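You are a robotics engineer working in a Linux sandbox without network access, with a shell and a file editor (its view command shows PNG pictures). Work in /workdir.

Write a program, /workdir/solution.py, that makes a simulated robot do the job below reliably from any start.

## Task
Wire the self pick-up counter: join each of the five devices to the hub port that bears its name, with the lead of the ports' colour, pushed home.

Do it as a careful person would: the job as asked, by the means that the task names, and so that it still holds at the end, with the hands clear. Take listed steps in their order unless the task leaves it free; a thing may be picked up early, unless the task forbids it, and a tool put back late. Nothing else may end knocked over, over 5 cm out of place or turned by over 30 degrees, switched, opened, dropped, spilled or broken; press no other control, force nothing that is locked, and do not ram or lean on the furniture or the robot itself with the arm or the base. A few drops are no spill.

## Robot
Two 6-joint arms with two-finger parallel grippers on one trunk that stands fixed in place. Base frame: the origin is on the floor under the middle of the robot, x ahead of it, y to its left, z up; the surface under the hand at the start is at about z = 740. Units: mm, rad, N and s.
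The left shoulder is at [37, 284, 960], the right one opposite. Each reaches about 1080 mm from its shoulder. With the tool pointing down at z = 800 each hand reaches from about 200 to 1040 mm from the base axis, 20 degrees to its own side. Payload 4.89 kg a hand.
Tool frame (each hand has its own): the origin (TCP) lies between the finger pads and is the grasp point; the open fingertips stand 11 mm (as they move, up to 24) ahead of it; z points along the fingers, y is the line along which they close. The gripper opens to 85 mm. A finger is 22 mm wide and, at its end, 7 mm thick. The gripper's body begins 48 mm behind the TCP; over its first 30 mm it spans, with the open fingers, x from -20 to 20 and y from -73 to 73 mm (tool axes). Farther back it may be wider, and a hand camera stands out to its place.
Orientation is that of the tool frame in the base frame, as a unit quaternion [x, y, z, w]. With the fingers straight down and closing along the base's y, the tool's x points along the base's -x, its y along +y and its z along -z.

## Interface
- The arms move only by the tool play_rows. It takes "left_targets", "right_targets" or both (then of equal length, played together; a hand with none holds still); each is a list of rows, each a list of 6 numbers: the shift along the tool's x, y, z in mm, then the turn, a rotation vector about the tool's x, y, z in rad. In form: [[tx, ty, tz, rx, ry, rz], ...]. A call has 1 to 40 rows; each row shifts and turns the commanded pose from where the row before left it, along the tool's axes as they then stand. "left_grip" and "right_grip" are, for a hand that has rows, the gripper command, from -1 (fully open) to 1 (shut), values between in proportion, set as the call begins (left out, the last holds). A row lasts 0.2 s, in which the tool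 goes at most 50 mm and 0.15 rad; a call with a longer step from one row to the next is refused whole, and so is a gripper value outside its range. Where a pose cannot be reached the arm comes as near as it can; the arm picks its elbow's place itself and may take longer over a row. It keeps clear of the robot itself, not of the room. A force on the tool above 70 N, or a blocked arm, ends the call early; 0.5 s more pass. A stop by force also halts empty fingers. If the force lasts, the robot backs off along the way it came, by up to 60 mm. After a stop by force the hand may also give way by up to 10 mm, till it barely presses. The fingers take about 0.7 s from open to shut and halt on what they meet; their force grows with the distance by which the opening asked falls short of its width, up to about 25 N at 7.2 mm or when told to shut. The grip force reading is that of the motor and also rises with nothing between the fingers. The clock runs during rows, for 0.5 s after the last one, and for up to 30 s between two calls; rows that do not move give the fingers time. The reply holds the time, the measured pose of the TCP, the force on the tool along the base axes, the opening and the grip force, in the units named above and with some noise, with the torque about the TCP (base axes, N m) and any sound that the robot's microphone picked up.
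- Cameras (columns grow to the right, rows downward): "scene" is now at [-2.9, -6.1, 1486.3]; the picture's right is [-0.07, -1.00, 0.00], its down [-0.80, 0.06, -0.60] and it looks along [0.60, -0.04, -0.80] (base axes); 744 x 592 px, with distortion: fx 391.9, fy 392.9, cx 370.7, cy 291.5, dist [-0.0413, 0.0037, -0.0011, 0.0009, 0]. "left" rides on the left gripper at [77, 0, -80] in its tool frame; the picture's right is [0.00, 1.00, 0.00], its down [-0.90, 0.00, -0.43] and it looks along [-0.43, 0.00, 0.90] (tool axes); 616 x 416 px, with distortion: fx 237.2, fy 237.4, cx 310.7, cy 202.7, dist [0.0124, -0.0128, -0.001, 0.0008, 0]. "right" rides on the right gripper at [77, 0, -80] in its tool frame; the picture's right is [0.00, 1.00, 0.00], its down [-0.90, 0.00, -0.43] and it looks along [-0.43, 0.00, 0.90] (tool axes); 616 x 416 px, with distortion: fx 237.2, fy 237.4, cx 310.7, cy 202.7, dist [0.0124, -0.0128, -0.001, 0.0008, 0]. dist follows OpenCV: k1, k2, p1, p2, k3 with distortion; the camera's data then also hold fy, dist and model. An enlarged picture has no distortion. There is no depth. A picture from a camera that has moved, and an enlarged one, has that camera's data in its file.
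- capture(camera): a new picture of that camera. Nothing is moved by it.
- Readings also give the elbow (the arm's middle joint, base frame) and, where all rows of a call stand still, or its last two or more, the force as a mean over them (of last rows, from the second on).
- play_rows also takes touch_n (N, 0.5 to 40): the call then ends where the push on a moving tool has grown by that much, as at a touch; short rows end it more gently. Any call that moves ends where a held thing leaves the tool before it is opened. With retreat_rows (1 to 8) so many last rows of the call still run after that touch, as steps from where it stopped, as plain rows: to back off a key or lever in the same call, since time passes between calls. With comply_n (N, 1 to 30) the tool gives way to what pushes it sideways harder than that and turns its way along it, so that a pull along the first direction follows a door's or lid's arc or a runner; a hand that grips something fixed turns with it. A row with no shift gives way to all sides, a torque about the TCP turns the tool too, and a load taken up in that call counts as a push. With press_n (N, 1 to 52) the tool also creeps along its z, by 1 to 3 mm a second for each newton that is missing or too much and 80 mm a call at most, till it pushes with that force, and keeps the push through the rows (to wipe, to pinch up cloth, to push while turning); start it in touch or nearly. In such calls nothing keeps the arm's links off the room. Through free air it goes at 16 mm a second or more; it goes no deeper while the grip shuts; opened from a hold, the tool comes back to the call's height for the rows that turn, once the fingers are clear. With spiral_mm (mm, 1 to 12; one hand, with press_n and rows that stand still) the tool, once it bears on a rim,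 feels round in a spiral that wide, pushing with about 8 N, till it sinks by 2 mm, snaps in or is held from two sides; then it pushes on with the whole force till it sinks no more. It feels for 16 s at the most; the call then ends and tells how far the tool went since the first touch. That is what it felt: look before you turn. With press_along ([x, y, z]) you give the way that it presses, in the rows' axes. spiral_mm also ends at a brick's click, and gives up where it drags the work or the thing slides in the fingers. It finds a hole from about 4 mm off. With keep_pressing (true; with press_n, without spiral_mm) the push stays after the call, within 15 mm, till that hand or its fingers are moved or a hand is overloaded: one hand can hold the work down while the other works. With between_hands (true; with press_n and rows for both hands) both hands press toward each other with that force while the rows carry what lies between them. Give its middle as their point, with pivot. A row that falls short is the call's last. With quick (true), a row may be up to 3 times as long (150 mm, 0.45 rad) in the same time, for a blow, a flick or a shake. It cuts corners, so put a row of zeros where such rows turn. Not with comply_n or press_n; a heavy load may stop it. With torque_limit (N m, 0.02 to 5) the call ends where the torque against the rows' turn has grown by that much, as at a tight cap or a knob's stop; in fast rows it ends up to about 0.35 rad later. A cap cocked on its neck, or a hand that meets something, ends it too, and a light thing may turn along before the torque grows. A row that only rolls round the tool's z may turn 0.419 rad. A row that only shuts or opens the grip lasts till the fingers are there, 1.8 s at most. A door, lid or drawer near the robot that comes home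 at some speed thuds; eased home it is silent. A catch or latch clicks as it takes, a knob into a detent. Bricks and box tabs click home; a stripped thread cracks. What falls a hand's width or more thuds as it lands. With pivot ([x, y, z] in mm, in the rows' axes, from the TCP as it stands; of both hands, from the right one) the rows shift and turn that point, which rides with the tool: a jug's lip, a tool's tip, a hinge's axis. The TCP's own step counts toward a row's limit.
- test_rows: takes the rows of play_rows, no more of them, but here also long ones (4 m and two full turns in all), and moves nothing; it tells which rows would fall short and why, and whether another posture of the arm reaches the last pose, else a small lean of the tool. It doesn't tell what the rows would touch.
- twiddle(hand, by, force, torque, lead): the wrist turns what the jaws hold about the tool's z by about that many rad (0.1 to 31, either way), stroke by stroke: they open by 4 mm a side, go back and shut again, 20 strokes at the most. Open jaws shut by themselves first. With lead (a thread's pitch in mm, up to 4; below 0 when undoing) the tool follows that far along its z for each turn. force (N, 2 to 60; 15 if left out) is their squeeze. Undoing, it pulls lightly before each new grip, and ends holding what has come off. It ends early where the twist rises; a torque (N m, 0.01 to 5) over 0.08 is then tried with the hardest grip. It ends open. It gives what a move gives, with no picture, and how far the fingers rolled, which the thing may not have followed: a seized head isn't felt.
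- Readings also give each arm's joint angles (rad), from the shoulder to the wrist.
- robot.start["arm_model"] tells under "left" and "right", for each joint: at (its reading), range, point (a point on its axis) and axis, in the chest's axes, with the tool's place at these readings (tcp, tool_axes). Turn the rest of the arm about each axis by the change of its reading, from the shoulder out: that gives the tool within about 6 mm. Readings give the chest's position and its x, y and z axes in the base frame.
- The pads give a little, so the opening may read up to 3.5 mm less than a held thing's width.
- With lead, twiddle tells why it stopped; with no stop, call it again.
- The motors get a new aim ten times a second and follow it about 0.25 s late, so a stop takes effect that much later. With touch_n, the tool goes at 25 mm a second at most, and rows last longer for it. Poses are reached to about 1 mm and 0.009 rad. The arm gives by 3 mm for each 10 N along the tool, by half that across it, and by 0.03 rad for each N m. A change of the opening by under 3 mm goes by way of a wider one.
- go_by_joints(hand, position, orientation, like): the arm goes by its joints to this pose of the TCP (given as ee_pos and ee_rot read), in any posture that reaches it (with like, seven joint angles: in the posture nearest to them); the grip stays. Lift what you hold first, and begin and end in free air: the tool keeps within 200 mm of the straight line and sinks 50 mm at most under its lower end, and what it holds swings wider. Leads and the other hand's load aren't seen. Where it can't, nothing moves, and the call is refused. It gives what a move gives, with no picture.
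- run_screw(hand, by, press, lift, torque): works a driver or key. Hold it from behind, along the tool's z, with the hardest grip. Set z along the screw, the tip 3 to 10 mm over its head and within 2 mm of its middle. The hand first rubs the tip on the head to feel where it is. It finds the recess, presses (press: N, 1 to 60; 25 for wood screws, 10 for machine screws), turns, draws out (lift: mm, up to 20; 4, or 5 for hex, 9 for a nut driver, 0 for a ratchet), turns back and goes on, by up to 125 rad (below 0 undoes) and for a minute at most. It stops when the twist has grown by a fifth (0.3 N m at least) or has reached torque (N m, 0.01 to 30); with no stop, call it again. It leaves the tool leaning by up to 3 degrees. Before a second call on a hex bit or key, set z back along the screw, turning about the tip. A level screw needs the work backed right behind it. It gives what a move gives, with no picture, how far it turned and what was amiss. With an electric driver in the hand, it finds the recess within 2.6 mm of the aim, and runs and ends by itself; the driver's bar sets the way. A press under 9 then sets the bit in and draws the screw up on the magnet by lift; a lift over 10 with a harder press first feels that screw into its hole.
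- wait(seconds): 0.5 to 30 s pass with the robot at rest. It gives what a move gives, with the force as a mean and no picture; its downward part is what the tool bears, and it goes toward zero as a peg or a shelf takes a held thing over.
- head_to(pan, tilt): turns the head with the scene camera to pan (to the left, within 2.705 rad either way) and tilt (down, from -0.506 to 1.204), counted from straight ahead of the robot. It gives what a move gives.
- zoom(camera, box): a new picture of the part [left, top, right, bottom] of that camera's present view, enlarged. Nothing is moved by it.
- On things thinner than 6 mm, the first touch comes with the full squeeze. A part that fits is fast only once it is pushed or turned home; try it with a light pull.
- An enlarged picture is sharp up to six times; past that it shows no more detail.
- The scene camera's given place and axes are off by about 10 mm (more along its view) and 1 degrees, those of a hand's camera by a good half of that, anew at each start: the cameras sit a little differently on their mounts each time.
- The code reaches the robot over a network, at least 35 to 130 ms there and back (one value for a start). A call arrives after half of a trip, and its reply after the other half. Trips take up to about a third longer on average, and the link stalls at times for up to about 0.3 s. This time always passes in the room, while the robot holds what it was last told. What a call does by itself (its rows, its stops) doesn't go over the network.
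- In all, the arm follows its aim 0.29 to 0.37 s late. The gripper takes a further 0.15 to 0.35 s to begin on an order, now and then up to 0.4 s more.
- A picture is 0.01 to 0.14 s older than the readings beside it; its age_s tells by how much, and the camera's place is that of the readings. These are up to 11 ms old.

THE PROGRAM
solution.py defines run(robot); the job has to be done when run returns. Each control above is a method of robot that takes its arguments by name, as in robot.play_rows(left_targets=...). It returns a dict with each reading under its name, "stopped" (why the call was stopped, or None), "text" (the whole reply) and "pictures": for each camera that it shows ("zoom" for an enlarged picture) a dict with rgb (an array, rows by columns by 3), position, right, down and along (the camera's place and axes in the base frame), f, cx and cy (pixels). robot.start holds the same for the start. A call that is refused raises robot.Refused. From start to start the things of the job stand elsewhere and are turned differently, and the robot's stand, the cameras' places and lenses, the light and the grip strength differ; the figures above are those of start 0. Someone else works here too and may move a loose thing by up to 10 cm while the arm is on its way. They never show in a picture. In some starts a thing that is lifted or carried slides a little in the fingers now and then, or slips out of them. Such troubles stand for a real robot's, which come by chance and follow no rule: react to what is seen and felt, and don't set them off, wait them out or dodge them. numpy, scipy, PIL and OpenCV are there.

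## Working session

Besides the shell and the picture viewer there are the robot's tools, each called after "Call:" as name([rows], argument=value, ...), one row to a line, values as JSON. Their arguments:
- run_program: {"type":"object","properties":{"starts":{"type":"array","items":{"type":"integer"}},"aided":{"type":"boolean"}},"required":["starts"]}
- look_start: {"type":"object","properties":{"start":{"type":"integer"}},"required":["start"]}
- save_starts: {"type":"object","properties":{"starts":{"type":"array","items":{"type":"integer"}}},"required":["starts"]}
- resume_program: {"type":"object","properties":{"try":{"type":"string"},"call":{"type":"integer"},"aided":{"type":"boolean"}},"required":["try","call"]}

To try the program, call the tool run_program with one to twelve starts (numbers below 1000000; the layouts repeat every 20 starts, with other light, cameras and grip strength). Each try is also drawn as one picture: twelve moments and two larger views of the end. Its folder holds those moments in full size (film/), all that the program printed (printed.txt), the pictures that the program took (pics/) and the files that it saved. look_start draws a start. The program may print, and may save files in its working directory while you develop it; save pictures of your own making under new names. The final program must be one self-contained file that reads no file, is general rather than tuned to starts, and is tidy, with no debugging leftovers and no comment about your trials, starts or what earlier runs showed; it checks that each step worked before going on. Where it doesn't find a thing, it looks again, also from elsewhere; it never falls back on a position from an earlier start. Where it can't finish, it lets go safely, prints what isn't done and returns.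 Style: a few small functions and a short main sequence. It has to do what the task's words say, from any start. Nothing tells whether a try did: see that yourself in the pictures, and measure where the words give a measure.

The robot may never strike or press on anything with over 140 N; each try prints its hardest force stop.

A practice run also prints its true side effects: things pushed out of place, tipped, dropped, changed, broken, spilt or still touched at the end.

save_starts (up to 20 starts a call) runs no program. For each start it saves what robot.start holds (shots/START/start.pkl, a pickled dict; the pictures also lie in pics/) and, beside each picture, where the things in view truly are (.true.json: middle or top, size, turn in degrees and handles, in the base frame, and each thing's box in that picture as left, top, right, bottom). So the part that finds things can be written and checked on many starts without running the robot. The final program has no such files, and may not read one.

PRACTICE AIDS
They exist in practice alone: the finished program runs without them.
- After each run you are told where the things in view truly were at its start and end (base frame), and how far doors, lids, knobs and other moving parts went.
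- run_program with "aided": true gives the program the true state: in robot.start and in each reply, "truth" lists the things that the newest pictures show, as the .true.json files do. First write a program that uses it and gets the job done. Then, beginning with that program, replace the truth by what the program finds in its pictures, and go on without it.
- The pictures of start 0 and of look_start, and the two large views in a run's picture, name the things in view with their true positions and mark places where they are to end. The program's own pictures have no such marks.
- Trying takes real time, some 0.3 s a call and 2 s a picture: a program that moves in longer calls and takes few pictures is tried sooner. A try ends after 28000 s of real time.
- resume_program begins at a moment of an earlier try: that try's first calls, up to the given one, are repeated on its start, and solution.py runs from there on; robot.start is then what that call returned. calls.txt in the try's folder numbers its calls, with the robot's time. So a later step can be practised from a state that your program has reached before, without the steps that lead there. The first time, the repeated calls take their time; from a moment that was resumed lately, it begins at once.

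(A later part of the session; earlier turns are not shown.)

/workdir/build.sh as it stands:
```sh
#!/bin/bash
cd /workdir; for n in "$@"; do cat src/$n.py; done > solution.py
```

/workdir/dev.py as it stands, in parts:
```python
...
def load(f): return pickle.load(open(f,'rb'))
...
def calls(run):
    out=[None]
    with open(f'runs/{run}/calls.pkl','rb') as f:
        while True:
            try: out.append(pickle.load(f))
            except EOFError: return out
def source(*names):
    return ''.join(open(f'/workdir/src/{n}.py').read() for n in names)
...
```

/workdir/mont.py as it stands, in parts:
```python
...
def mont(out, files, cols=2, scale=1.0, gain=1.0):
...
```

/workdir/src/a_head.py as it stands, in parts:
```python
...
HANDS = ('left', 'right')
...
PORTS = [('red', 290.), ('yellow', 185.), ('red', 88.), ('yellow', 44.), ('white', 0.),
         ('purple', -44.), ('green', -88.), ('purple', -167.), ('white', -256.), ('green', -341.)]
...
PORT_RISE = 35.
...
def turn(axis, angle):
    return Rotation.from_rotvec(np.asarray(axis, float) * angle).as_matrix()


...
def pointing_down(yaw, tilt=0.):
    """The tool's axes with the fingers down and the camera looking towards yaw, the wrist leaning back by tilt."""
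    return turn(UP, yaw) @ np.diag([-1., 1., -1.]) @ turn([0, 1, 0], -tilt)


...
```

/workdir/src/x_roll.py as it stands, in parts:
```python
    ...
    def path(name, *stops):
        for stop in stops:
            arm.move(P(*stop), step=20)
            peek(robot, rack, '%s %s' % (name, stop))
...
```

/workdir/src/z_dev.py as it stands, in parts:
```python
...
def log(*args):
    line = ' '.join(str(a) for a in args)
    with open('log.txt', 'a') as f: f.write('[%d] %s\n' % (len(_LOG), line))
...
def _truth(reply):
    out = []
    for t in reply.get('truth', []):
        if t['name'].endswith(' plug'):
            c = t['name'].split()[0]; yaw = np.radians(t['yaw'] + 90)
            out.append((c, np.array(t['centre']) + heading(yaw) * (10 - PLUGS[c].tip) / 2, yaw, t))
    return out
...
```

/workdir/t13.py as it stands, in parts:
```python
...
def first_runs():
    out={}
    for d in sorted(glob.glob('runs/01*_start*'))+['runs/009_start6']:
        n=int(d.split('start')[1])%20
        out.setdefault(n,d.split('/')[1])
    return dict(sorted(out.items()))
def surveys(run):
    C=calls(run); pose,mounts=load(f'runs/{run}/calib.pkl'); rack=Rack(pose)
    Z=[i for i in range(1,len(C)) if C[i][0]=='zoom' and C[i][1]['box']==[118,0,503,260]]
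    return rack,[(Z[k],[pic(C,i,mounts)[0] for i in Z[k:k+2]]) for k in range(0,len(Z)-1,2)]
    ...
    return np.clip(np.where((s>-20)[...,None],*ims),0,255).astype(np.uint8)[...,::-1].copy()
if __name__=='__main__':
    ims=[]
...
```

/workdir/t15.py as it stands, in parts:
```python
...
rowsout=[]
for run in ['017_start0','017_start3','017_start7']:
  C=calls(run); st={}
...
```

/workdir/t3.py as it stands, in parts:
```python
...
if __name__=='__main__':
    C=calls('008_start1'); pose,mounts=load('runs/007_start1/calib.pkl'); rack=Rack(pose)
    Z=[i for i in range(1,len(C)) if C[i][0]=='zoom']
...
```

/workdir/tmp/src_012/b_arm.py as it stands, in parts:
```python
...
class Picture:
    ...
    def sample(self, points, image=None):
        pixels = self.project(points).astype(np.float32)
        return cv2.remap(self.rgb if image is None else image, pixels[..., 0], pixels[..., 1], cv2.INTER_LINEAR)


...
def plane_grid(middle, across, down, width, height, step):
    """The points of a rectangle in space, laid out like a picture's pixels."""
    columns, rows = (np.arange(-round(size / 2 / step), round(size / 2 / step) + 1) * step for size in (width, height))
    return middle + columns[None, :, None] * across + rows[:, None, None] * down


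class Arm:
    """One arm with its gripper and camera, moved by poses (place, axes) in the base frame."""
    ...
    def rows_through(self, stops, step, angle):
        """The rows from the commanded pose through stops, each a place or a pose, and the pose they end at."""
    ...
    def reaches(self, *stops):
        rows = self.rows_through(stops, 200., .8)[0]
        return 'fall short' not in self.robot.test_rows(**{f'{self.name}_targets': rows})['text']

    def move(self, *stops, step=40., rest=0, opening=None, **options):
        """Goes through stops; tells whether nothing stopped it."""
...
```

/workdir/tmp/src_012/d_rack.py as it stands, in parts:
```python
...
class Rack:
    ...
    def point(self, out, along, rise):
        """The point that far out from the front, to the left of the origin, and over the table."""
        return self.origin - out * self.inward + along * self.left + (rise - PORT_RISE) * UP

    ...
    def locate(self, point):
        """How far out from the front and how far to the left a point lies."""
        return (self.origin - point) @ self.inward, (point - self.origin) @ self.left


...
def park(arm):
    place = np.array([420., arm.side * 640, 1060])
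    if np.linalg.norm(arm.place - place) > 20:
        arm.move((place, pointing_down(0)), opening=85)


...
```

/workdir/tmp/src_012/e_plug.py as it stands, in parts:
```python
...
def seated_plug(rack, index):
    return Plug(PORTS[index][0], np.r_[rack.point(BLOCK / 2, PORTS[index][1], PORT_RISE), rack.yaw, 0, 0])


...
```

View /workdir/tmp/a.png

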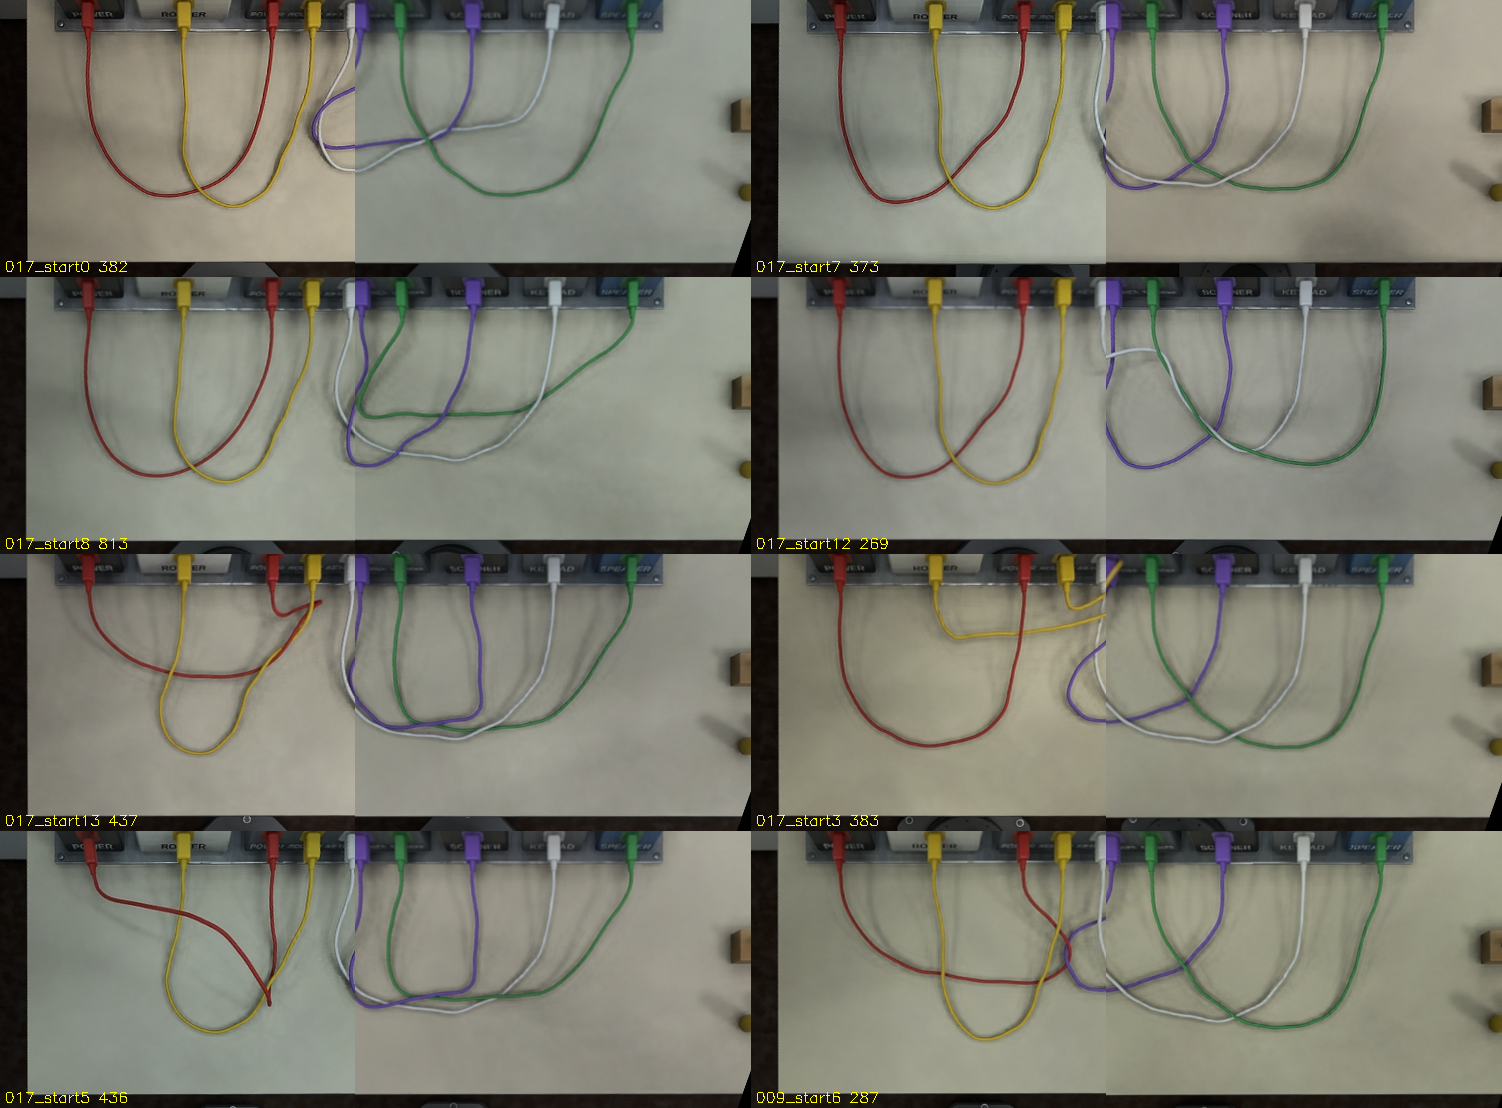

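```bash
cd /workdir && for x in 007_start1:33 011_start16:34 017_start0:16 017_start0:68 017_start0:75 017_start13:40 017_start5:6 017_start5:65; do r=${x%:*}; n=${x#*:}; echo "== $r"; sed -n "$((n-3)),$((n+2))p" runs/$r/log.txt | cut -c1-170 | sed 's/  */ /g'; done
```

```text
== 007_start1
[149] grasp [412.4 472.2 764.8] 15.2 [-0.4 -0.5 -0.5]
[153] stand [-0.6 1.3 0.4] 14.4 [0.2 0. 0.4]
[154] near [-15.9 0.6 -0.2]
[155] STOP stopped in row 14 (left hand): the held thing left the tool; the commanded pose is now the measured one
[155] push [-2.7 0.4 -0.5] [ 0.6 0. -0.3] True []
[167] PLUG green 6 left [331.0, 329.0, 745.0] 1.0 90 [11.0, 11.0, 52.0] [740.0, 751.0]
== 011_start16
[114] down -16 2.8 [-0.3 0.6 0. ] [-0. 0. -0.]
[115] ploughed [-0.3 -1.4 1. ] [ 0. -0.2 0.9]
[117] grip 15.2 15.2
[118] STOP stopped in row 7 (right hand): the held thing left the tool; the commanded pose is now the measured one
[124] SURVEY [1, 5, 7] y(156,-227,-90 d0.00) g(132,142,90 d0.02) w(246,-235,-90 d0.04) g(219,-373,-100 d0.04) r(125,336,90 d0.05) w(227,287,90 d0.13) r(76,-166,-80 d0.26 
[126] PLUG red [126. 336.] tries 0 slack 42 left 0 
== 017_start0
[66] PLUG white [216. 174.] tries 0 ('left', 4, '')
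[70] fit [216.7 174.8] z3.3 ypr [98. -1. 61.] doubt 0.20/0.064 | err [-1.3 0.5 -1.8] yaw 0 tilt 90 [740.0, 750.0]
[73] down 0 0 [-2.7 0.1 -0.5] [1. 0. 1.]
[75] STOP stopped in row 4 (left hand): the held thing left the tool; the commanded pose is now the measured one
[75] grip 2.9 0.0
[82] SURVEY [8] w>p r>g y>p r>p g>p w>g r>y p(58,186,80 d0.00) r(39,-140,-50 d0.01) g(56,-392,-80 d0.01) r(67,315,70 d0.02) y(172,210,100 d0.03) p(116,-269,-100 d0.03) g(
== 017_start0
[213] PLUG purple [ 58. 178.] tries 0 ('left', 5, '')
[217] fit [ 58.2 177.4] z5.5 ypr [87. -1. 5.] doubt 0.04/0.003 | err [-0.3 0.1 0.4] yaw 0 tilt 90 [740.0, 750.0]
[220] down 0 0 [-1.1 -1.3 0.9] [-0. -0. 0.]
[221] STOP stopped in row 1 (left hand): the held thing left the tool; the commanded pose is now the measured one
[222] grip 0.0 0.0
[229] SURVEY [4, 6, 7, 8, 9] y(170,208,100 d0.00) r(78,278,80 d0.01) p(49,176,80 d0.02) y(31,-244,-59 d0.10) r(34,-170,-40 d0.56 c0.25)
== 017_start0
[235] fit [ 48.9 177. ] z5.1 ypr [81. -1. 5.] doubt 0.03/0.003 | err [ 0.4 -0.1 -0. ] yaw 0 tilt 90 [740.0, 750.0]
[238] down 0 0 [-1.7 1.2 -0.4] [-0. 0. -0.]
[240] grip 17.5 17.5
[241] STOP stopped in row 9 (left hand): the held thing left the tool; the commanded pose is now the measured one
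[247] SURVEY [4, 6, 7, 8, 9] r>y y(171,208,100 d0.00) p(40,179,70 d0.01) r(78,279,80 d0.02) r(33,-170,-29 d0.22) y(34,-238,-59 d0.44)
[247] PLUG purple [ 41. 179.] tries 2 None
== 017_start13
[128] PLUG purple [ 119. -386.] tries 0 ('right', 7, '')
[132] fit [ 117.5 -384.7] z5.2 ypr [-100. -1. 36.] doubt 0.04/0.005 | err [0. 0.6 0.2] yaw 0 tilt 90 [740.0, 750.0]
[135] down 0 0 [ 0.4 -1.7 -0.3] [0. 0. 0.]
[136] STOP stopped in row 1 (right hand): the held thing left the tool; the commanded pose is now the measured one
[137] grip 0.1 0.1
[144] SURVEY [4, 6, 8, 9] r>p p(108,-385,-100 d0.01) p(99,72,100 d0.02) r(93,-228,-110 d0.02) y(133,204,90 d0.02) r(83,273,90 d0.02) y(168,-278,-90 d0.08)
== 017_start5
[31] PLUG purple [ 94. -358.] tries 0 ('right', 7, '')
[35] fit [ 93.6 -358.9] z5.0 ypr [-90. -0. 36.] doubt 0.01/0.004 | err [-0.4 -0. 0.3] yaw 0 tilt 90 [740.0, 750.0]
[38] down 0 0 [ 0.3 -0.7 -1.3] [0. 0. 0.]
[39] STOP stopped in row 1 (right hand): the held thing left the tool; the commanded pose is now the measured one
[40] grip 0.1 0.1
[47] SURVEY [] r>p y(164,-184,-90 d0.00) p(98,105,90 d0.01) y(154,301,90 d0.01) p(88,-359,-90 d0.01) r(115,-259,-70 d0.02) r(73,225,90 d0.06) g(263,-247,-100 d0.07) g(208
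== 017_start5
[204] PLUG purple [ 88. -360.] tries 0 ('right', 7, '')
[208] fit [ 87.9 -359.3] z5.5 ypr [-90. -1. 35.] doubt 0.02/0.005 | err [-0. -0.2 0.8] yaw 0 tilt 90 [740.0, 750.0]
[211] down 0 0 [0.5 0.1 0.3] [-0. -1. -0.]
[213] STOP stopped in row 4 (right hand): the held thing left the tool; the commanded pose is now the measured one
[213] grip 0.0 0.0
[220] SURVEY [4, 8] r>p y(154,300,90 d0.01) r(73,224,100 d0.03) p(77,-359,-80 d0.03) p(97,104,90 d0.04) y(155,-184,-80 d0.04) g(263,-247,-100 d0.07) g(208,273,80 d0.09) r
```

```bash
cd /workdir && grep peek runs/018_start6/log.txt | sed 's/  */ /g' | cut -c1-150; cat runs/018_start6/printed.txt | head; ls runs/018_start6; python - <<'E'
import pickle
s=pickle.load(open('shots/0/start.pkl','rb')) if __import__('os').path.exists('shots/0/start.pkl') else None
import json,glob
f=sorted(glob.glob('shots/0/pics/*scene.true.json'))
print(f)
for t in json.load(open(f[0])) if isinstance(json.load(open(f[0])),list) else json.load(open(f[0])).values():
    print(str(t)[:260])
E
```

```text
[41] peek draw (190, 570, 160, 90) [([144.0, 123.0], -81.0, 90, [740.0, 753.0])]
[43] peek draw (190, 480, 270, 90) [([144.0, 124.0], -81.0, 90, [740.0, 753.0])]
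[45] peek draw (100, 330, 260, 45) [([145.0, 123.0], -82.0, 90, [740.0, 754.0])]
[47] peek draw (50, 185, 177, 0) [([150.0, 117.0], 23.0, 91, [740.0, 755.0])]
[49] peek draw (50, 185, 60, 0) [([148.0, 117.0], 27.0, 91, [740.0, 756.0])]
[52] peek hangR (150, -90, 470, 90) [([176.0, -209.0], -87.0, 0, [740.0, 791.0])]
[54] peek hangR (150, 10, 370, 90) [([175.0, -227.0], -86.0, 43, [737.0, 783.0])]
[56] peek hangR (150, 150, 200, 90) [([176.0, -218.0], -86.0, 21, [738.0, 791.0])]
[58] peek hangR (150, 230, 90, 90) [([174.0, -224.0], -66.0, 90, [740.0, 753.0])]
[60] peek hangR (100, 215, 80, 45) [([174.0, -224.0], -68.0, 90, [740.0, 753.0])]
[62] peek hangR (50, 185, 60, 0) [([175.0, -216.0], -78.0, 90, [740.0, 753.0])]
[64] peek low (170, 300, 90, 90) [([176.0, -168.0], -89.0, 90, [740.0, 753.0])]
[66] peek low (170, 530, 120, 90) [([171.0, 70.0], -88.0, 90, [740.0, 753.0])]
[68] peek low (100, 400, 110, 45) [([169.0, 55.0], 269.0, 90, [740.0, 753.0])]
[70] peek low (60, 260, 90, 10) [([168.0, 52.0], -88.0, 90, [740.0, 753.0])]
[72] peek low (50, 185, 60, 0) [([168.0, 51.0], -84.0, 90, [740.0, 753.0])]
[75] peek hangL (130, 245, 470, -90) [([140.0, 356.0], 94.0, 15, [739.0, 791.0])]
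[77] peek hangL (150, 170, 370, -90) [([141.0, 372.0], 94.0, 60, [737.0, 774.0])]
[79] peek hangL (170, 80, 200, -90) [([156.0, 415.0], 67.0, 42, [657.0, 708.0])]
[81] peek hangL (130, 40, 90, -50) [([174.0, 406.0], 83.0, 4, [591.0, 643.0])]
[83] peek hangL (50, 44, 60, 0) [([170.0, 411.0], 114.0, 8, [626.0, 678.0])]
[86] peek hangU (130, 130, 470, 90) [([117.0, 25.0], -83.0, 21, [738.0, 790.0])]
[88] peek hangU (200, 200, 370, 90) [([124.0, 7.0], 235.0, 88, [740.0, 756.0])]
[90] peek hangU (200, 260, 220, 70) [([127.0, 6.0], -3.0, 90, [740.0, 755.0])]
[92] peek hangU (110, 220, 110, 20) [([123.0, 11.0], -27.0, 90, [740.0, 753.0])]
[94] peek hangU (50, 185, 60, 0) [([123.0, 11.0], -27.0, 90, [740.0, 753.0])]
calib.pkl
calls.pkl
calls.txt
film
film.png
log.txt
pics
printed.txt
solution.py
['shots/0/pics/000_scene.true.json']
0.0
[{'name': 'red lead', 'centre': [512.0, 51.0, 747.0], 'corners': [[551.0, 268.0, 746.0], [572.0, -149.0, 750.0], [572.0, -149.0, 750.0], [551.0, 268.0, 746.0]], 'top_z': 752.0, 'box': [234, 285, 407, 323]}, {'name': 'red plug', 'centre': [557.0, 289.0, 746.0],
```

```bash
cd /workdir && python - <<'E'
import json,glob
for n in (0,7,3):
    f=sorted(glob.glob(f'shots/{n}/pics/*scene.true.json'))[0]
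    T=[v for v in json.load(open(f)).values() if isinstance(v,list)][0]
    for t in T:
        if not t['name'].endswith(('lead','plug')) and 'port' not in t['name']: print(n,t['name'],t.get('centre'),t.get('size'),t.get('foot_top_z'),t.get('top_z'))
E
grep -n "green \[ 20" -A9 runs/017_start4/log.txt | head -24 | sed 's/  */ /g' | cut -c1-260
```

```text
0 battery [511.0, -517.0, 767.0] [10.0, 10.0, 44.0] [745.0, 789.0] None
7 battery [361.0, -367.0, 767.0] [10.0, 10.0, 44.0] [745.0, 789.0] None
7 battery [361.0, -419.0, 767.0] [10.0, 10.0, 44.0] [745.0, 789.0] None
3 battery [411.0, -567.0, 767.0] [10.0, 10.0, 44.0] [745.0, 789.0] None
18:[76] PLUG green [ 206. -339.] tries 0 ('left', 9, '')
19-[77] SHORT n: row 23 (row 23: the arm would meet the other arm; short by 12.0 mm and 0.017 rad)
20-[79] SHORT n: row 1 (row 1: the arm would meet the other arm; short by 37.0 mm and 0.052 rad)
21-[80] fit [ 206.2 -338.8] z6.6 ypr [-97. 0. 9.] doubt 0.05/0.013 | err [-0.4 0.5 1.7] yaw 0 tilt 90 [740.0, 751.0]
22-[81] SHORT n: row 1 (row 1: the arm would meet the other arm; short by 35.0 mm and 0.052 rad)
23-[82] SHORT n: row 2 (row 2: the arm would meet the other arm; short by 19.0 mm and 0.017 rad)
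24-[88] SURVEY [5, 7] r>y y(149,-163,-90 d0.01) w(229,-211,-90 d0.01) r(87,-234,-59 d0.02) g(129,178,80 d0.02) y(98,318,80 d0.02) r(89,249,90 d0.03) g(205,-338,-100 d0.05) w(229,311,90 d0.09) g(130,156,-90 d0.62 c0.17)
25-[90] PLUG white [ 230. -211.] tries 0 ('right', 8, '')
26-[94] fit [ 229.9 -212. ] z6.1 ypr [-90. 0. -2.] doubt 0.01/0.020 | err [-0.2 0.2 1.2] yaw 0 tilt 90 [740.0, 750.0]
27-[97] down 0 0 [-0.1 -0.2 0.6] [-1. 0. 0.]
--
82:[250] PLUG green [ 206. -334.] tries 0 ('left', 9, '')
83-[251] SHORT n: row 23 (row 23: the arm would meet the other arm; short by 10.0 mm and 0.017 rad)
84-[253] SHORT n: row 1 (row 1: the arm would meet the other arm; short by 37.0 mm and 0.052 rad)
85-[254] fit [ 205.6 -334.1] z5.8 ypr [-96. 1. 9.] doubt 0.06/0.010 | err [-0. 0.2 0.9] yaw 2 tilt 90 [740.0, 751.0]
86-[255] SHORT n: row 1 (row 1: the arm would meet the other arm; short by 32.0 mm and 0.052 rad)
87-[256] SHORT n: row 1 (row 1: the arm would meet the other arm; short by 5.0 mm and 0.0 rad)
88-[262] SURVEY [4, 5, 7, 8] r>y y(152,-161,-90 d0.01) y(98,318,80 d0.01) g(205,-334,-100 d0.05) r(90,-232,-59 d0.07) r(88,247,80 d0.08) g(129,184,80 d0.09) g(130,162,-90 d0.65 c0.05)
89:[266] PLUG green [ 206. -334.] tries 1 ('left', 9, '')
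90-[267] SHORT n: row 23 (row 23: the arm would meet the other arm; short by 8.0 mm and 0.017 rad)
91-[269] SHORT n: row 1 (row 1: the arm would meet the other arm; short by 37.0 mm and 0.052 rad)
92-[270] fit [ 205.2 -334.2] z5.6 ypr [-96. 1. 9.] doubt 0.08/0.018 | err [-0.1 0.6 0.7] yaw 2 tilt 90 [740.0, 751.0]
93-[271] SHORT n: row 1 (row 1: the arm would meet the other arm; short by 32.0 mm and 0.052 rad)
94-[272] SHORT n: row 1 (row 1: the arm would meet the other arm; short by 6.0 mm and 0.0 rad)
```

```bash
cd /workdir && python - <<'E'
from t3 import *
import collections,re
C=calls('017_start4'); pose,_=load('runs/017_start4/calib.pkl'); print(pose)
for i in range(68,77):
    if C[i][0]=='test_rows': print(i,list(C[i][1]),len(list(C[i][1].values())[0]),C[i][2]['text'][:600])
for d in sorted(glob.glob('runs/01[347]*_start*')):
    pose,_=load(d+'/calib.pkl'); print(d.split('start')[1],pose[:2].round(),round(np.degrees(pose[3])),end='; ')
print()
for d in sorted(glob.glob('runs/017*_start*')):
    C=calls(d.split('/')[1])
    for i,c in enumerate(C):
        if c[0]=='test_rows' and 'fall short' in c[2]['text']: print(d[5:],i,list(c[1])[0][:5],len(list(c[1].values())[0]),re.sub(r'\s+',' ',c[2]['text'])[:200])
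E
```

```text
[526.055 -24.847 775.091   0.   ]
74 ['right_targets'] 10 right hand would fall short: row 4 (row 4: the arm would meet the robot's body; short by 24.0 mm and 0.0 rad; another posture of the arm reaches the last pose)
76 ['left_targets'] 13 every row is in reach
11 [526. -25.] 0; 12 [576.  75.] 0; 13 [626.  25.] 0; 14 [576. 125.] 0; 2 [526. -25.] 0; 3 [526. -75.] 0; 4 [526. -25.] 0; 5 [676. -25.] 0; 8 [576. -25.] 0; 9 [626.  25.] 0; 15 [526. 125.] 0; 17 [576. -25.] 0; 18 [676.  75.] 0; 19 [526.  75.] 0; 0 [626. -25.] 0; 12 [576.  75.] 0; 13 [626.  25.] 0; 3 [526. -75.] 0; 4 [526. -25.] 0; 5 [676. -25.] 0; 7 [476. 125.] 0; 8 [576. -25.] 0; Traceback (most recent call last):
  File "<stdin>", line 12, in <module>
TypeError: 'NoneType' object is not subscriptable
```

```bash
cd /workdir && python - <<'E'
from t3 import *
import collections,re
for d in sorted(glob.glob('runs/01[127]*_start*')):
    C=calls(d.split('/')[1]); seen=set()
    for i,c in enumerate(C):
        if c and c[0]=='test_rows' and 'fall short' in c[2]['text']:
            t=re.sub(r'\s+',' ',c[2]['text']); t=t[t.index('('):][:110]
            k=(list(c[1])[0][:5],re.sub(r'[\d.]+','',t))
            if k not in seen: print(d[5:],i,k[0],len(list(c[1].values())[0]),t)
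            seen.add(k)
E
python - <<'E'
import pickle,numpy as np
s=pickle.load(open('/workdir/shots/0/start.pkl','rb')); np.set_printoptions(precision=3,suppress=True)
print(s['arm_model']['right'])
E
```

```text
011_start10 164 right 7 (row 3: the arm would meet the robot's body; short by 73.0 mm and 0.0 rad; another posture of the arm reaches 
011_start10 166 left_ 10 (row 5: the arm would meet the other arm; short by 62.0 mm and 0.087 rad; another posture of the arm reaches t
011_start10 219 left_ 9 (row 5: the arm would meet the other arm; short by 94.0 mm and 0.07 rad; another posture of the arm reaches th
011_start10 220 right 8 (row 3: the arm would meet the robot's body; short by 82.0 mm and 0.157 rad; another posture of the arm reache
011_start10 222 right 8 (row 3: the arm would meet the robot's body; short by 135.0 mm and 0.279 rad; another posture of the arm reach
011_start10 231 left_ 7 (row 5: the arm would meet the other arm; short by 94.0 mm and 0.07 rad; no clear posture reaches the last pos
011_start10 232 right 5 (row 3: the arm would meet the robot's body; short by 82.0 mm and 0.157 rad; no clear posture reaches the last
011_start10 235 left_ 7 (row 5: the arm would meet the other arm; short by 95.0 mm and 0.087 rad; no clear posture reaches the last po
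011_start10 268 left_ 10 (row 6: the arm would meet the other arm; short by 103.0 mm and 0.087 rad; another posture of the arm reaches 
011_start10 274 left_ 8 (row 6: the arm would meet the other arm; short by 103.0 mm and 0.087 rad; no clear posture reaches the last p
011_start16 193 right 7 (row 3: the arm would meet the robot's body; short by 28.0 mm and 0.0 rad; another posture of the arm reaches 
011_start16 195 left_ 10 (row 5: the arm would meet the other arm; short by 14.0 mm and 0.017 rad; another posture of the arm reaches t
011_start7 276 left_ 9 (row 4: the arm would meet the robot's body; short by 87.0 mm and 0.0 rad; another posture of the arm reaches 
011_start7 278 right 11 (row 5: the arm would meet the other arm; short by 74.0 mm and 0.14 rad; another posture of the arm reaches th
012_start1 116 right 7 (row 3: the arm would meet the robot's body; short by 53.0 mm and 0.0 rad; another posture of the arm reaches 
012_start1 118 left_ 10 (row 5: the arm would meet the other arm; short by 34.0 mm and 0.052 rad; another posture of the arm reaches t
012_start10 116 right 7 (row 2: the arm would meet the robot's body; short by 16.0 mm and 0.105 rad; another posture of the arm reache
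012_start10 118 left_ 10 (row 5: the arm would meet the other arm; short by 57.0 mm and 0.087 rad; another posture of the arm reaches t
012_start10 132 right 7 (row 3: the arm would meet the robot's body; short by 48.0 mm and 0.0 rad; another posture of the arm reaches 
012_start10 191 left_ 12 (row 8: the arm would meet the robot's body; short by 88.0 mm and 0.0 rad; another posture of the arm reaches 
012_start10 193 right 15 (row 9: the arm would meet the other arm; short by 5.0 mm and 0.0 rad; another posture of the arm reaches the 
012_start7 172 left_ 10 (row 3: the arm would meet the robot's body; short by 25.0 mm and 0.175 rad; another posture of the arm reache
012_start7 174 right 12 (row 5: the arm would meet the other arm; short by 63.0 mm and 0.122 rad; another posture of the arm reaches t
012_start7 188 right 10 (row 5: the arm would meet the other arm; short by 39.0 mm and 0.07 rad; another posture of the arm reaches th
017_start13 281 right 12 (row 7: joint 3 at its end (1 is at the shoulder); short by 8.0 mm and 0.017 rad; another posture of the arm r
017_start4 74 right 10 (row 4: the arm would meet the robot's body; short by 24.0 mm and 0.0 rad; another posture of the arm reaches 
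017_start4 336 left_ 11 (row 7: the arm would meet the other arm; short by 14.0 mm and 0.0 rad; another posture of the arm reaches the
017_start4 983 right 11 (row 4: joint 6 at its end (1 is at the shoulder); short by 41.0 mm and 0.314 rad; another posture of the arm 
017_start5 384 left_ 11 (row 4: joint 6 at its end (1 is at the shoulder); short by 3.0 mm and 0.052 rad; another posture of the arm r
017_start7 141 left_ 10 (row 3: the arm would meet the robot's body; short by 27.0 mm and 0.192 rad; another posture of the arm reache
017_start7 143 right 12 (row 5: the arm would meet the other arm; short by 63.0 mm and 0.122 rad; another posture of the arm reaches t
017_start7 157 right 10 (row 5: the arm would meet the other arm; short by 41.0 mm and 0.07 rad; another posture of the arm reaches th
{'at': [0.0281, -0.02513, 0.0, 1.79699, 1.77186, 1.5708, 0.0281], 'range': [[-2.96706, 2.96706], [-1.65806, 1.95477], [0.0, 0.0], [0.03491, 2.86234], [-1.15192, 4.76475], [-2.96706, 2.96706], [-3.05433, 3.05433]], 'point': [[60.0, -420.0, 0.0], [56.1, -282.1, 0.0], [56.1, -282.1, 0.0], [49.1, -413.3, 424.9], [433.1, -402.5, 346.6], [429.5, -275.5, 346.6], [529.5, -272.7, 246.6]], 'axis': [[0.0, 0.0, 1.0], [-0.0282, 0.9996, 0.0], [0.0, 0.0, 0.0], [-0.0282, 0.9996, 0.0], [0.0282, -0.9996, 0.0], [-0.9996, -0.0282, -0.0001], [0.0001, 0.0, -1.0]], 'slides': [False, False, False, False, False, False, False], 'tcp': [529.5, -272.7, 104.5], 'tool_axes': [[-1.0, 0.0, -0.0001], [0.0, 1.0, 0.0], [0.0001, 0.0, -1.0]]}
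```

```bash
cd /workdir && cat > src/x_reach.py <<'E'


def run(robot):
    import re
    arms = [Arm(robot, name) for name in HANDS]
    for arm in arms:
        park(arm)
    arm = arms[1]
    arm.move((np.array([480., -250, 900]), pointing_down(-.7)), opening=25)
    out = open('reach.txt', 'w')
    for label, axes in (('upright', pointing_down(-np.pi / 2)), ('back.45', pointing_down(-np.pi / 2, .45)),
                        ('lean', turn([0, 1, 0], .19) @ pointing_down(-np.pi / 2)),
                        ('hubend', pointing_down(np.pi / 2)), ('hubback', pointing_down(np.pi / 2, .45))):
        print(label, file=out)
        for y in (200, 100, 0, -100, -200, -300, -400, -500, -600) if 'hub' not in label else (200, 100, 0, -100, -200):
            line = []
            for z in (764, 910) if label == 'upright' else (764,):
                rows = arm.rows_through([(np.array([480., y, z]), axes), np.array([200., y, z])], 200., .8)[0]
                text = robot.test_rows(right_targets=rows)['text']
                line.append(re.findall(r'row (\d+): ([^;]*); short by ([\d.]+) mm and ([\d.]+)', text)[-1:] + [len(rows)])
            print(y, line, file=out)
    out.close()
E
./build.sh a_head b_arm c_colour d_rack e_plug f_hand g_main z_dev x_reach
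```

```text
(no output)
```

Call:
run_program(starts=[7], aided=true)

```text
start 7: the program ran to its end; ended at 14 s after 49 calls; force stops 0; side effects: none; picture: runs/019_start7/film.png
truly, at the start (base frame, mm): red lead middle [406.0, 174.0, 743.0]; red plug middle [398.0, 425.0, 746.0], turned 1.0 degrees; red plug middle [410.0, -78.0, 746.0], turned -179.0 degrees; purple lead middle [384.0, -8.0, 742.0]; purple plug middle [375.0, 223.0, 745.0], turned 2.0 degrees; purple plug middle [394.0, -239.0, 745.0], turned -178.0 degrees; yellow lead middle [324.0, 163.0, 743.0]; yellow plug middle [341.0, 405.0, 746.0], turned -4.0 degrees; yellow plug middle [306.0, -80.0, 746.0], turned 176.0 degrees; green lead middle [342.0, -37.0, 743.0]; green plug middle [404.0, 217.0, 746.0], turned -23.0 degrees; green plug middle [331.0, -298.0, 745.0], turned -180.0 degrees; white lead middle [234.0, 161.0, 742.0]; white plug middle [245.0, -99.0, 745.0], turned -178.0 degrees; battery middle [361.0, -367.0, 767.0], turned -90.0 degrees; battery middle [361.0, -419.0, 767.0], turned -90.0 degrees
truly, at the end (base frame, mm): red lead middle [406.0, 174.0, 743.0]; red plug middle [398.0, 425.0, 746.0], turned 1.0 degrees; red plug middle [410.0, -78.0, 746.0], turned -179.0 degrees; purple lead middle [384.0, -8.0, 742.0]; purple plug middle [375.0, 223.0, 745.0], turned 2.0 degrees; purple plug middle [394.0, -239.0, 745.0], turned -178.0 degrees; yellow lead middle [324.0, 163.0, 743.0]; yellow plug middle [341.0, 405.0, 746.0], turned -4.0 degrees; yellow plug middle [306.0, -80.0, 746.0], turned 176.0 degrees; green lead middle [342.0, -37.0, 743.0]; green plug middle [404.0, 217.0, 746.0], turned -23.0 degrees; green plug middle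 [331.0, -298.0, 745.0], turned -180.0 degrees; white lead middle [234.0, 161.0, 742.0]; white plug middle [245.0, -99.0, 745.0], turned -178.0 degrees; battery middle [361.0, -367.0, 767.0], turned -90.0 degrees; battery middle [361.0, -419.0, 767.0], turned -90.0 degrees
```

```bash
cd /workdir && sed "s/the arm would meet the //g; s/'//g" runs/019_start7/reach.txt | cut -c1-150; python - <<'E'
from t13 import *
for n,run in first_runs().items():
    rack,S=surveys(run)
    l=next(l for l in open(f'runs/{run}/log.txt') if 'SURVEY' in l)
    import re
    P=[(c,int(o),int(s),int(y)) for c,o,s,y,d in re.findall(r'(\w)\((-?\d+),(-?\d+),(-?\d+) d([\d.-]+)',l) if float(d)<.45]
    print(n,rack.origin[:2].round(),' '.join('%s(%d,%d|%d)'%(c,*rack.point(o,s,0)[:2],o) for c,o,s,y in sorted(P) if (s<0)==(c in 'pwg') or c=='y'))
E
```

```text
upright
200 [[(5, "robots body", 13.0, 0.0), 5], [(5, other arm, 56.0, 0.0), 5]]
100 [[(4, "robots body", 10.0, 0.0), 4], [4]]
0 [[(4, "robots body", 13.0, 0.0), 4], [4]]
-100 [[(4, "robots body", 13.0, 0.0), 4], [4]]
-200 [[(4, "robots body", 25.0, 0.0), 4], [4]]
-300 [[(4, "robots body", 106.0, 0.0), 4], [(4, "robots body", 25.0, 0.0), 4]]
-400 [[(4, "robots body", 132.0, 0.0), 4], [(4, "robots body", 51.0, 0.0), 4]]
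-500 [[(4, "robots body", 122.0, 0.0), 4], [(4, "robots body", 51.0, 0.0), 4]]
-600 [[(4, "robots body", 66.0, 0.0), 4], [4]]
back.45
200 [[(5, other arm, 92.0, 0.0), 5]]
100 [[(4, other arm, 30.0, 0.0), 4]]
0 [[(4, "robots body", 14.0, 0.0), 4]]
-100 [[(4, "robots body", 14.0, 0.0), 4]]
-200 [[(4, "robots body", 14.0, 0.0), 4]]
-300 [[(4, "robots body", 17.0, 0.0), 4]]
-400 [[(4, "robots body", 113.0, 0.0), 4]]
-500 [[(4, "robots body", 142.0, 0.0), 4]]
-600 [[(4, "robots body", 129.0, 0.0), 4]]
lean
200 [[(5, "robots body", 4.0, 0.0), 5]]
100 [[4]]
0 [[4]]
-100 [[4]]
-200 [[4]]
-300 [[(4, "robots body", 58.0, 0.0), 4]]
-400 [[(4, "robots body", 86.0, 0.0), 4]]
-500 [[(4, "robots body", 76.0, 0.0), 4]]
-600 [[(4, "robots body", 18.0, 0.0), 4]]
hubend
200 [[(5, "robots body", 13.0, 0.0), 5]]
100 [[(5, "robots body", 13.0, 0.0), 5]]
0 [[(5, "robots body", 13.0, 0.0), 5]]
-100 [[(5, "robots body", 13.0, 0.0), 5]]
-200 [[(5, "robots body", 25.0, 0.0), 5]]
hubback
200 [[(5, "robots body", 17.0, 0.0), 5]]
100 [[(5, "robots body", 17.0, 0.0), 5]]
0 [[(5, "robots body", 17.0, 0.0), 5]]
-100 [[(5, "robots body", 45.0, 0.0), 5]]
-200 [[(5, "robots body", 114.0, 0.0), 5]]
0 [626. -25.] g(569,-415|57) p(509,-293|117) r(557,287|68) w(388,-249|238) y(596,-271|30) y(453,183|172)
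1 [526.  75.] g(370,-196|155) p(455,-301|70) r(480,326|45) w(271,-288|254) y(465,-104|60) y(419,373|106)
2 [526. -25.] g(349,-461|176) p(460,-461|65) r(412,261|114) w(265,-228|261) y(362,-274|163) y(352,208|174)
3 [526. -75.] g(351,-474|175) p(420,-393|106) r(487,146|39) w(300,-266|226) y(438,-313|88) y(345,159|181)
4 [526. -25.] g(319,-363|206) p(436,-381|89) r(438,223|88) w(296,-235|229) y(427,291|99) y(377,-187|148)
5 [676. -25.] g(410,-272|265) p(581,-384|94) r(603,199|73) w(526,-305|149) y(520,274|156) y(509,-209|166)Traceback (most recent call last):
  File "<stdin>", line 4, in <module>
StopIteration
```

```bash
cd /workdir && cat t3.py base.py | head -60; cat > t16.py <<'E'
from t13 import *
exec(source('z_dev'))
def true_gap(reply,rack,index):
    p=seated_plug(rack,index).place
    T=[t for t in _truth(reply) if t[0]==PORTS[index][0] and np.linalg.norm(t[1]-p)<14]
    return (p-T[0][1])@rack.inward if T else None
if __name__=='__main__':
    ims=[]
    for run in ['017_start5','011_start7','017_start3','017_start0']:
        rack,S=surveys(run); C=calls(run); k,pics=S[-1]
        row=[]
        for index in range(10):
            j=int(np.argmin([abs(rack.locate(p.place)[1]-PORTS[index][1]) for p in pics])); p=pics[j]
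            pts=plane_grid(rack.point(25,PORTS[index][1],PORT_RISE),-rack.left,-rack.inward,44,66,.25)
            im=np.clip(p.sample(pts)*1.3,0,255).astype(np.uint8)[...,::-1].copy()
            g=true_gap(C[k+2*j][2],rack,index) if C[k+2*j][0]=='zoom' else None
            cv2.putText(im,'%s'%(None if g is None else round(g,1)),(4,im.shape[0]-6),0,.6,(0,255,255),1); ims.append(im)
    mont('tmp/a.png',ims,10,1.0)
E
python t16.py
```

```text
from dev import *
exec(source('a_head','b_arm','c_colour','d_rack')); log=print
def pic(C,i,mounts):
    h=C[i][1]['camera']; k=i-1
    while h+'_ee_pos' not in C[k][2]: k-=1
    r=C[k][2]
    return Picture(C[i][2]['pictures']['zoom'],(np.array(r[h+'_ee_pos']),Rotation.from_quat(r[h+'_ee_rot']).as_matrix()),mounts[HANDS.index(h)]),r
def gridded(im,step,every=10,gain=2):
    im=np.clip(im*gain,0,255).astype(np.uint8)[...,::-1].copy(); h,w=im.shape[:2]; o=im.copy()
    n=int(every/step)
    for k in range(-40,40):
        c=(0,0,255) if k==0 else ((0,255,255) if k%5==0 else (0,160,0))
        cv2.line(o,(w//2+k*n,0),(w//2+k*n,h),c,1); cv2.line(o,(0,h//2+k*n),(w,h//2+k*n),c,1)
    return cv2.addWeighted(im,.6,o,.4,0)
if __name__=='__main__':
    C=calls('008_start1'); pose,mounts=load('runs/007_start1/calib.pkl'); rack=Rack(pose)
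    Z=[i for i in range(1,len(C)) if C[i][0]=='zoom']
    ims=[]
    for i in Z[:2]:
        p,r=pic(C,i,mounts); tcp=np.array(r['left_ee_pos'])
        ims.append(gridded(p.sample(plane_grid(tcp+[0,0,50-23.7],np.array([1,0,0]),-UP,220,180,1/3)),1/3,gain=3))
    mont('tmp/a.png',ims,2)
    C=calls('007_start1'); ims=[]
    for i in (5,11,16,18):
        while C[i][0]!='zoom': i+=1
        p,r=pic(C,i,mounts); s={5:250,11:0,16:-300,18:-150}.get(i,0)
        ims.append(gridded(p.sample(plane_grid(rack.point(0,s,50),-rack.left,-UP,300,110,.5)),.5,gain=1.4))
    C=calls('008_start1')
    for i,s in ((Z[2],-350),(Z[5],350)):
        p,r=pic(C,i,mounts)
        ims.append(gridded(p.sample(plane_grid(rack.point(200,s,0),-rack.left,-rack.inward,600,440,1)),1,50,gain=1.2))
    mont('tmp/b.png',[np.vstack(ims[:2]),np.vstack(ims[2:4])]+ims[4:],2)
import numpy as np, cv2, pickle, time, os
from scipy.spatial.transform import Rotation as Rot

def down(yaw, pitch=0.0):
    return Rot.from_euler('z', yaw).as_matrix() @ Rot.from_euler('y', -pitch).as_matrix() @ np.diag([-1., 1., -1.])

class Bot:
    def __init__(s, robot):
        s.r = robot; s.last = robot.start; s.n = 0
        s.cmd = {h: s.pose(h) for h in ('left', 'right')}
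    def pose(s, h):
        return np.array(s.last[h+'_ee_pos'], float), Rot.from_quat(s.last[h+'_ee_rot']).as_matrix()
    def rows(s, h, p, R, step=40., ang=0.12):
        p0, R0 = s.cmd[h]
        rv = Rot.from_matrix(R0.T @ R).as_rotvec()
        n = int(max(1, np.ceil(np.linalg.norm(p-p0)/step), np.ceil(np.linalg.norm(rv)/ang)))
        out = []
        for i in range(n):
            Ri = R0 @ Rot.from_rotvec(rv*i/n).as_matrix()
            out.append([*map(float, Ri.T @ (p-p0)/n), *map(float, rv/n)])
        return out
    def move(s, h, p, R=None, step=40., grip=None, hold=0, **kw):
        p = np.array(p, float); R = s.cmd[h][1] if R is None else R
        rows = s.rows(h, p, R, step) + [[0.]*6]*hold
        for i in range(0, len(rows), 40):
            a = {h+'_targets': rows[i:i+40]}
            if grip is not None: a[h+'_grip'] = grip
            s.last = s.r.play_rows(**a, **kw)
```

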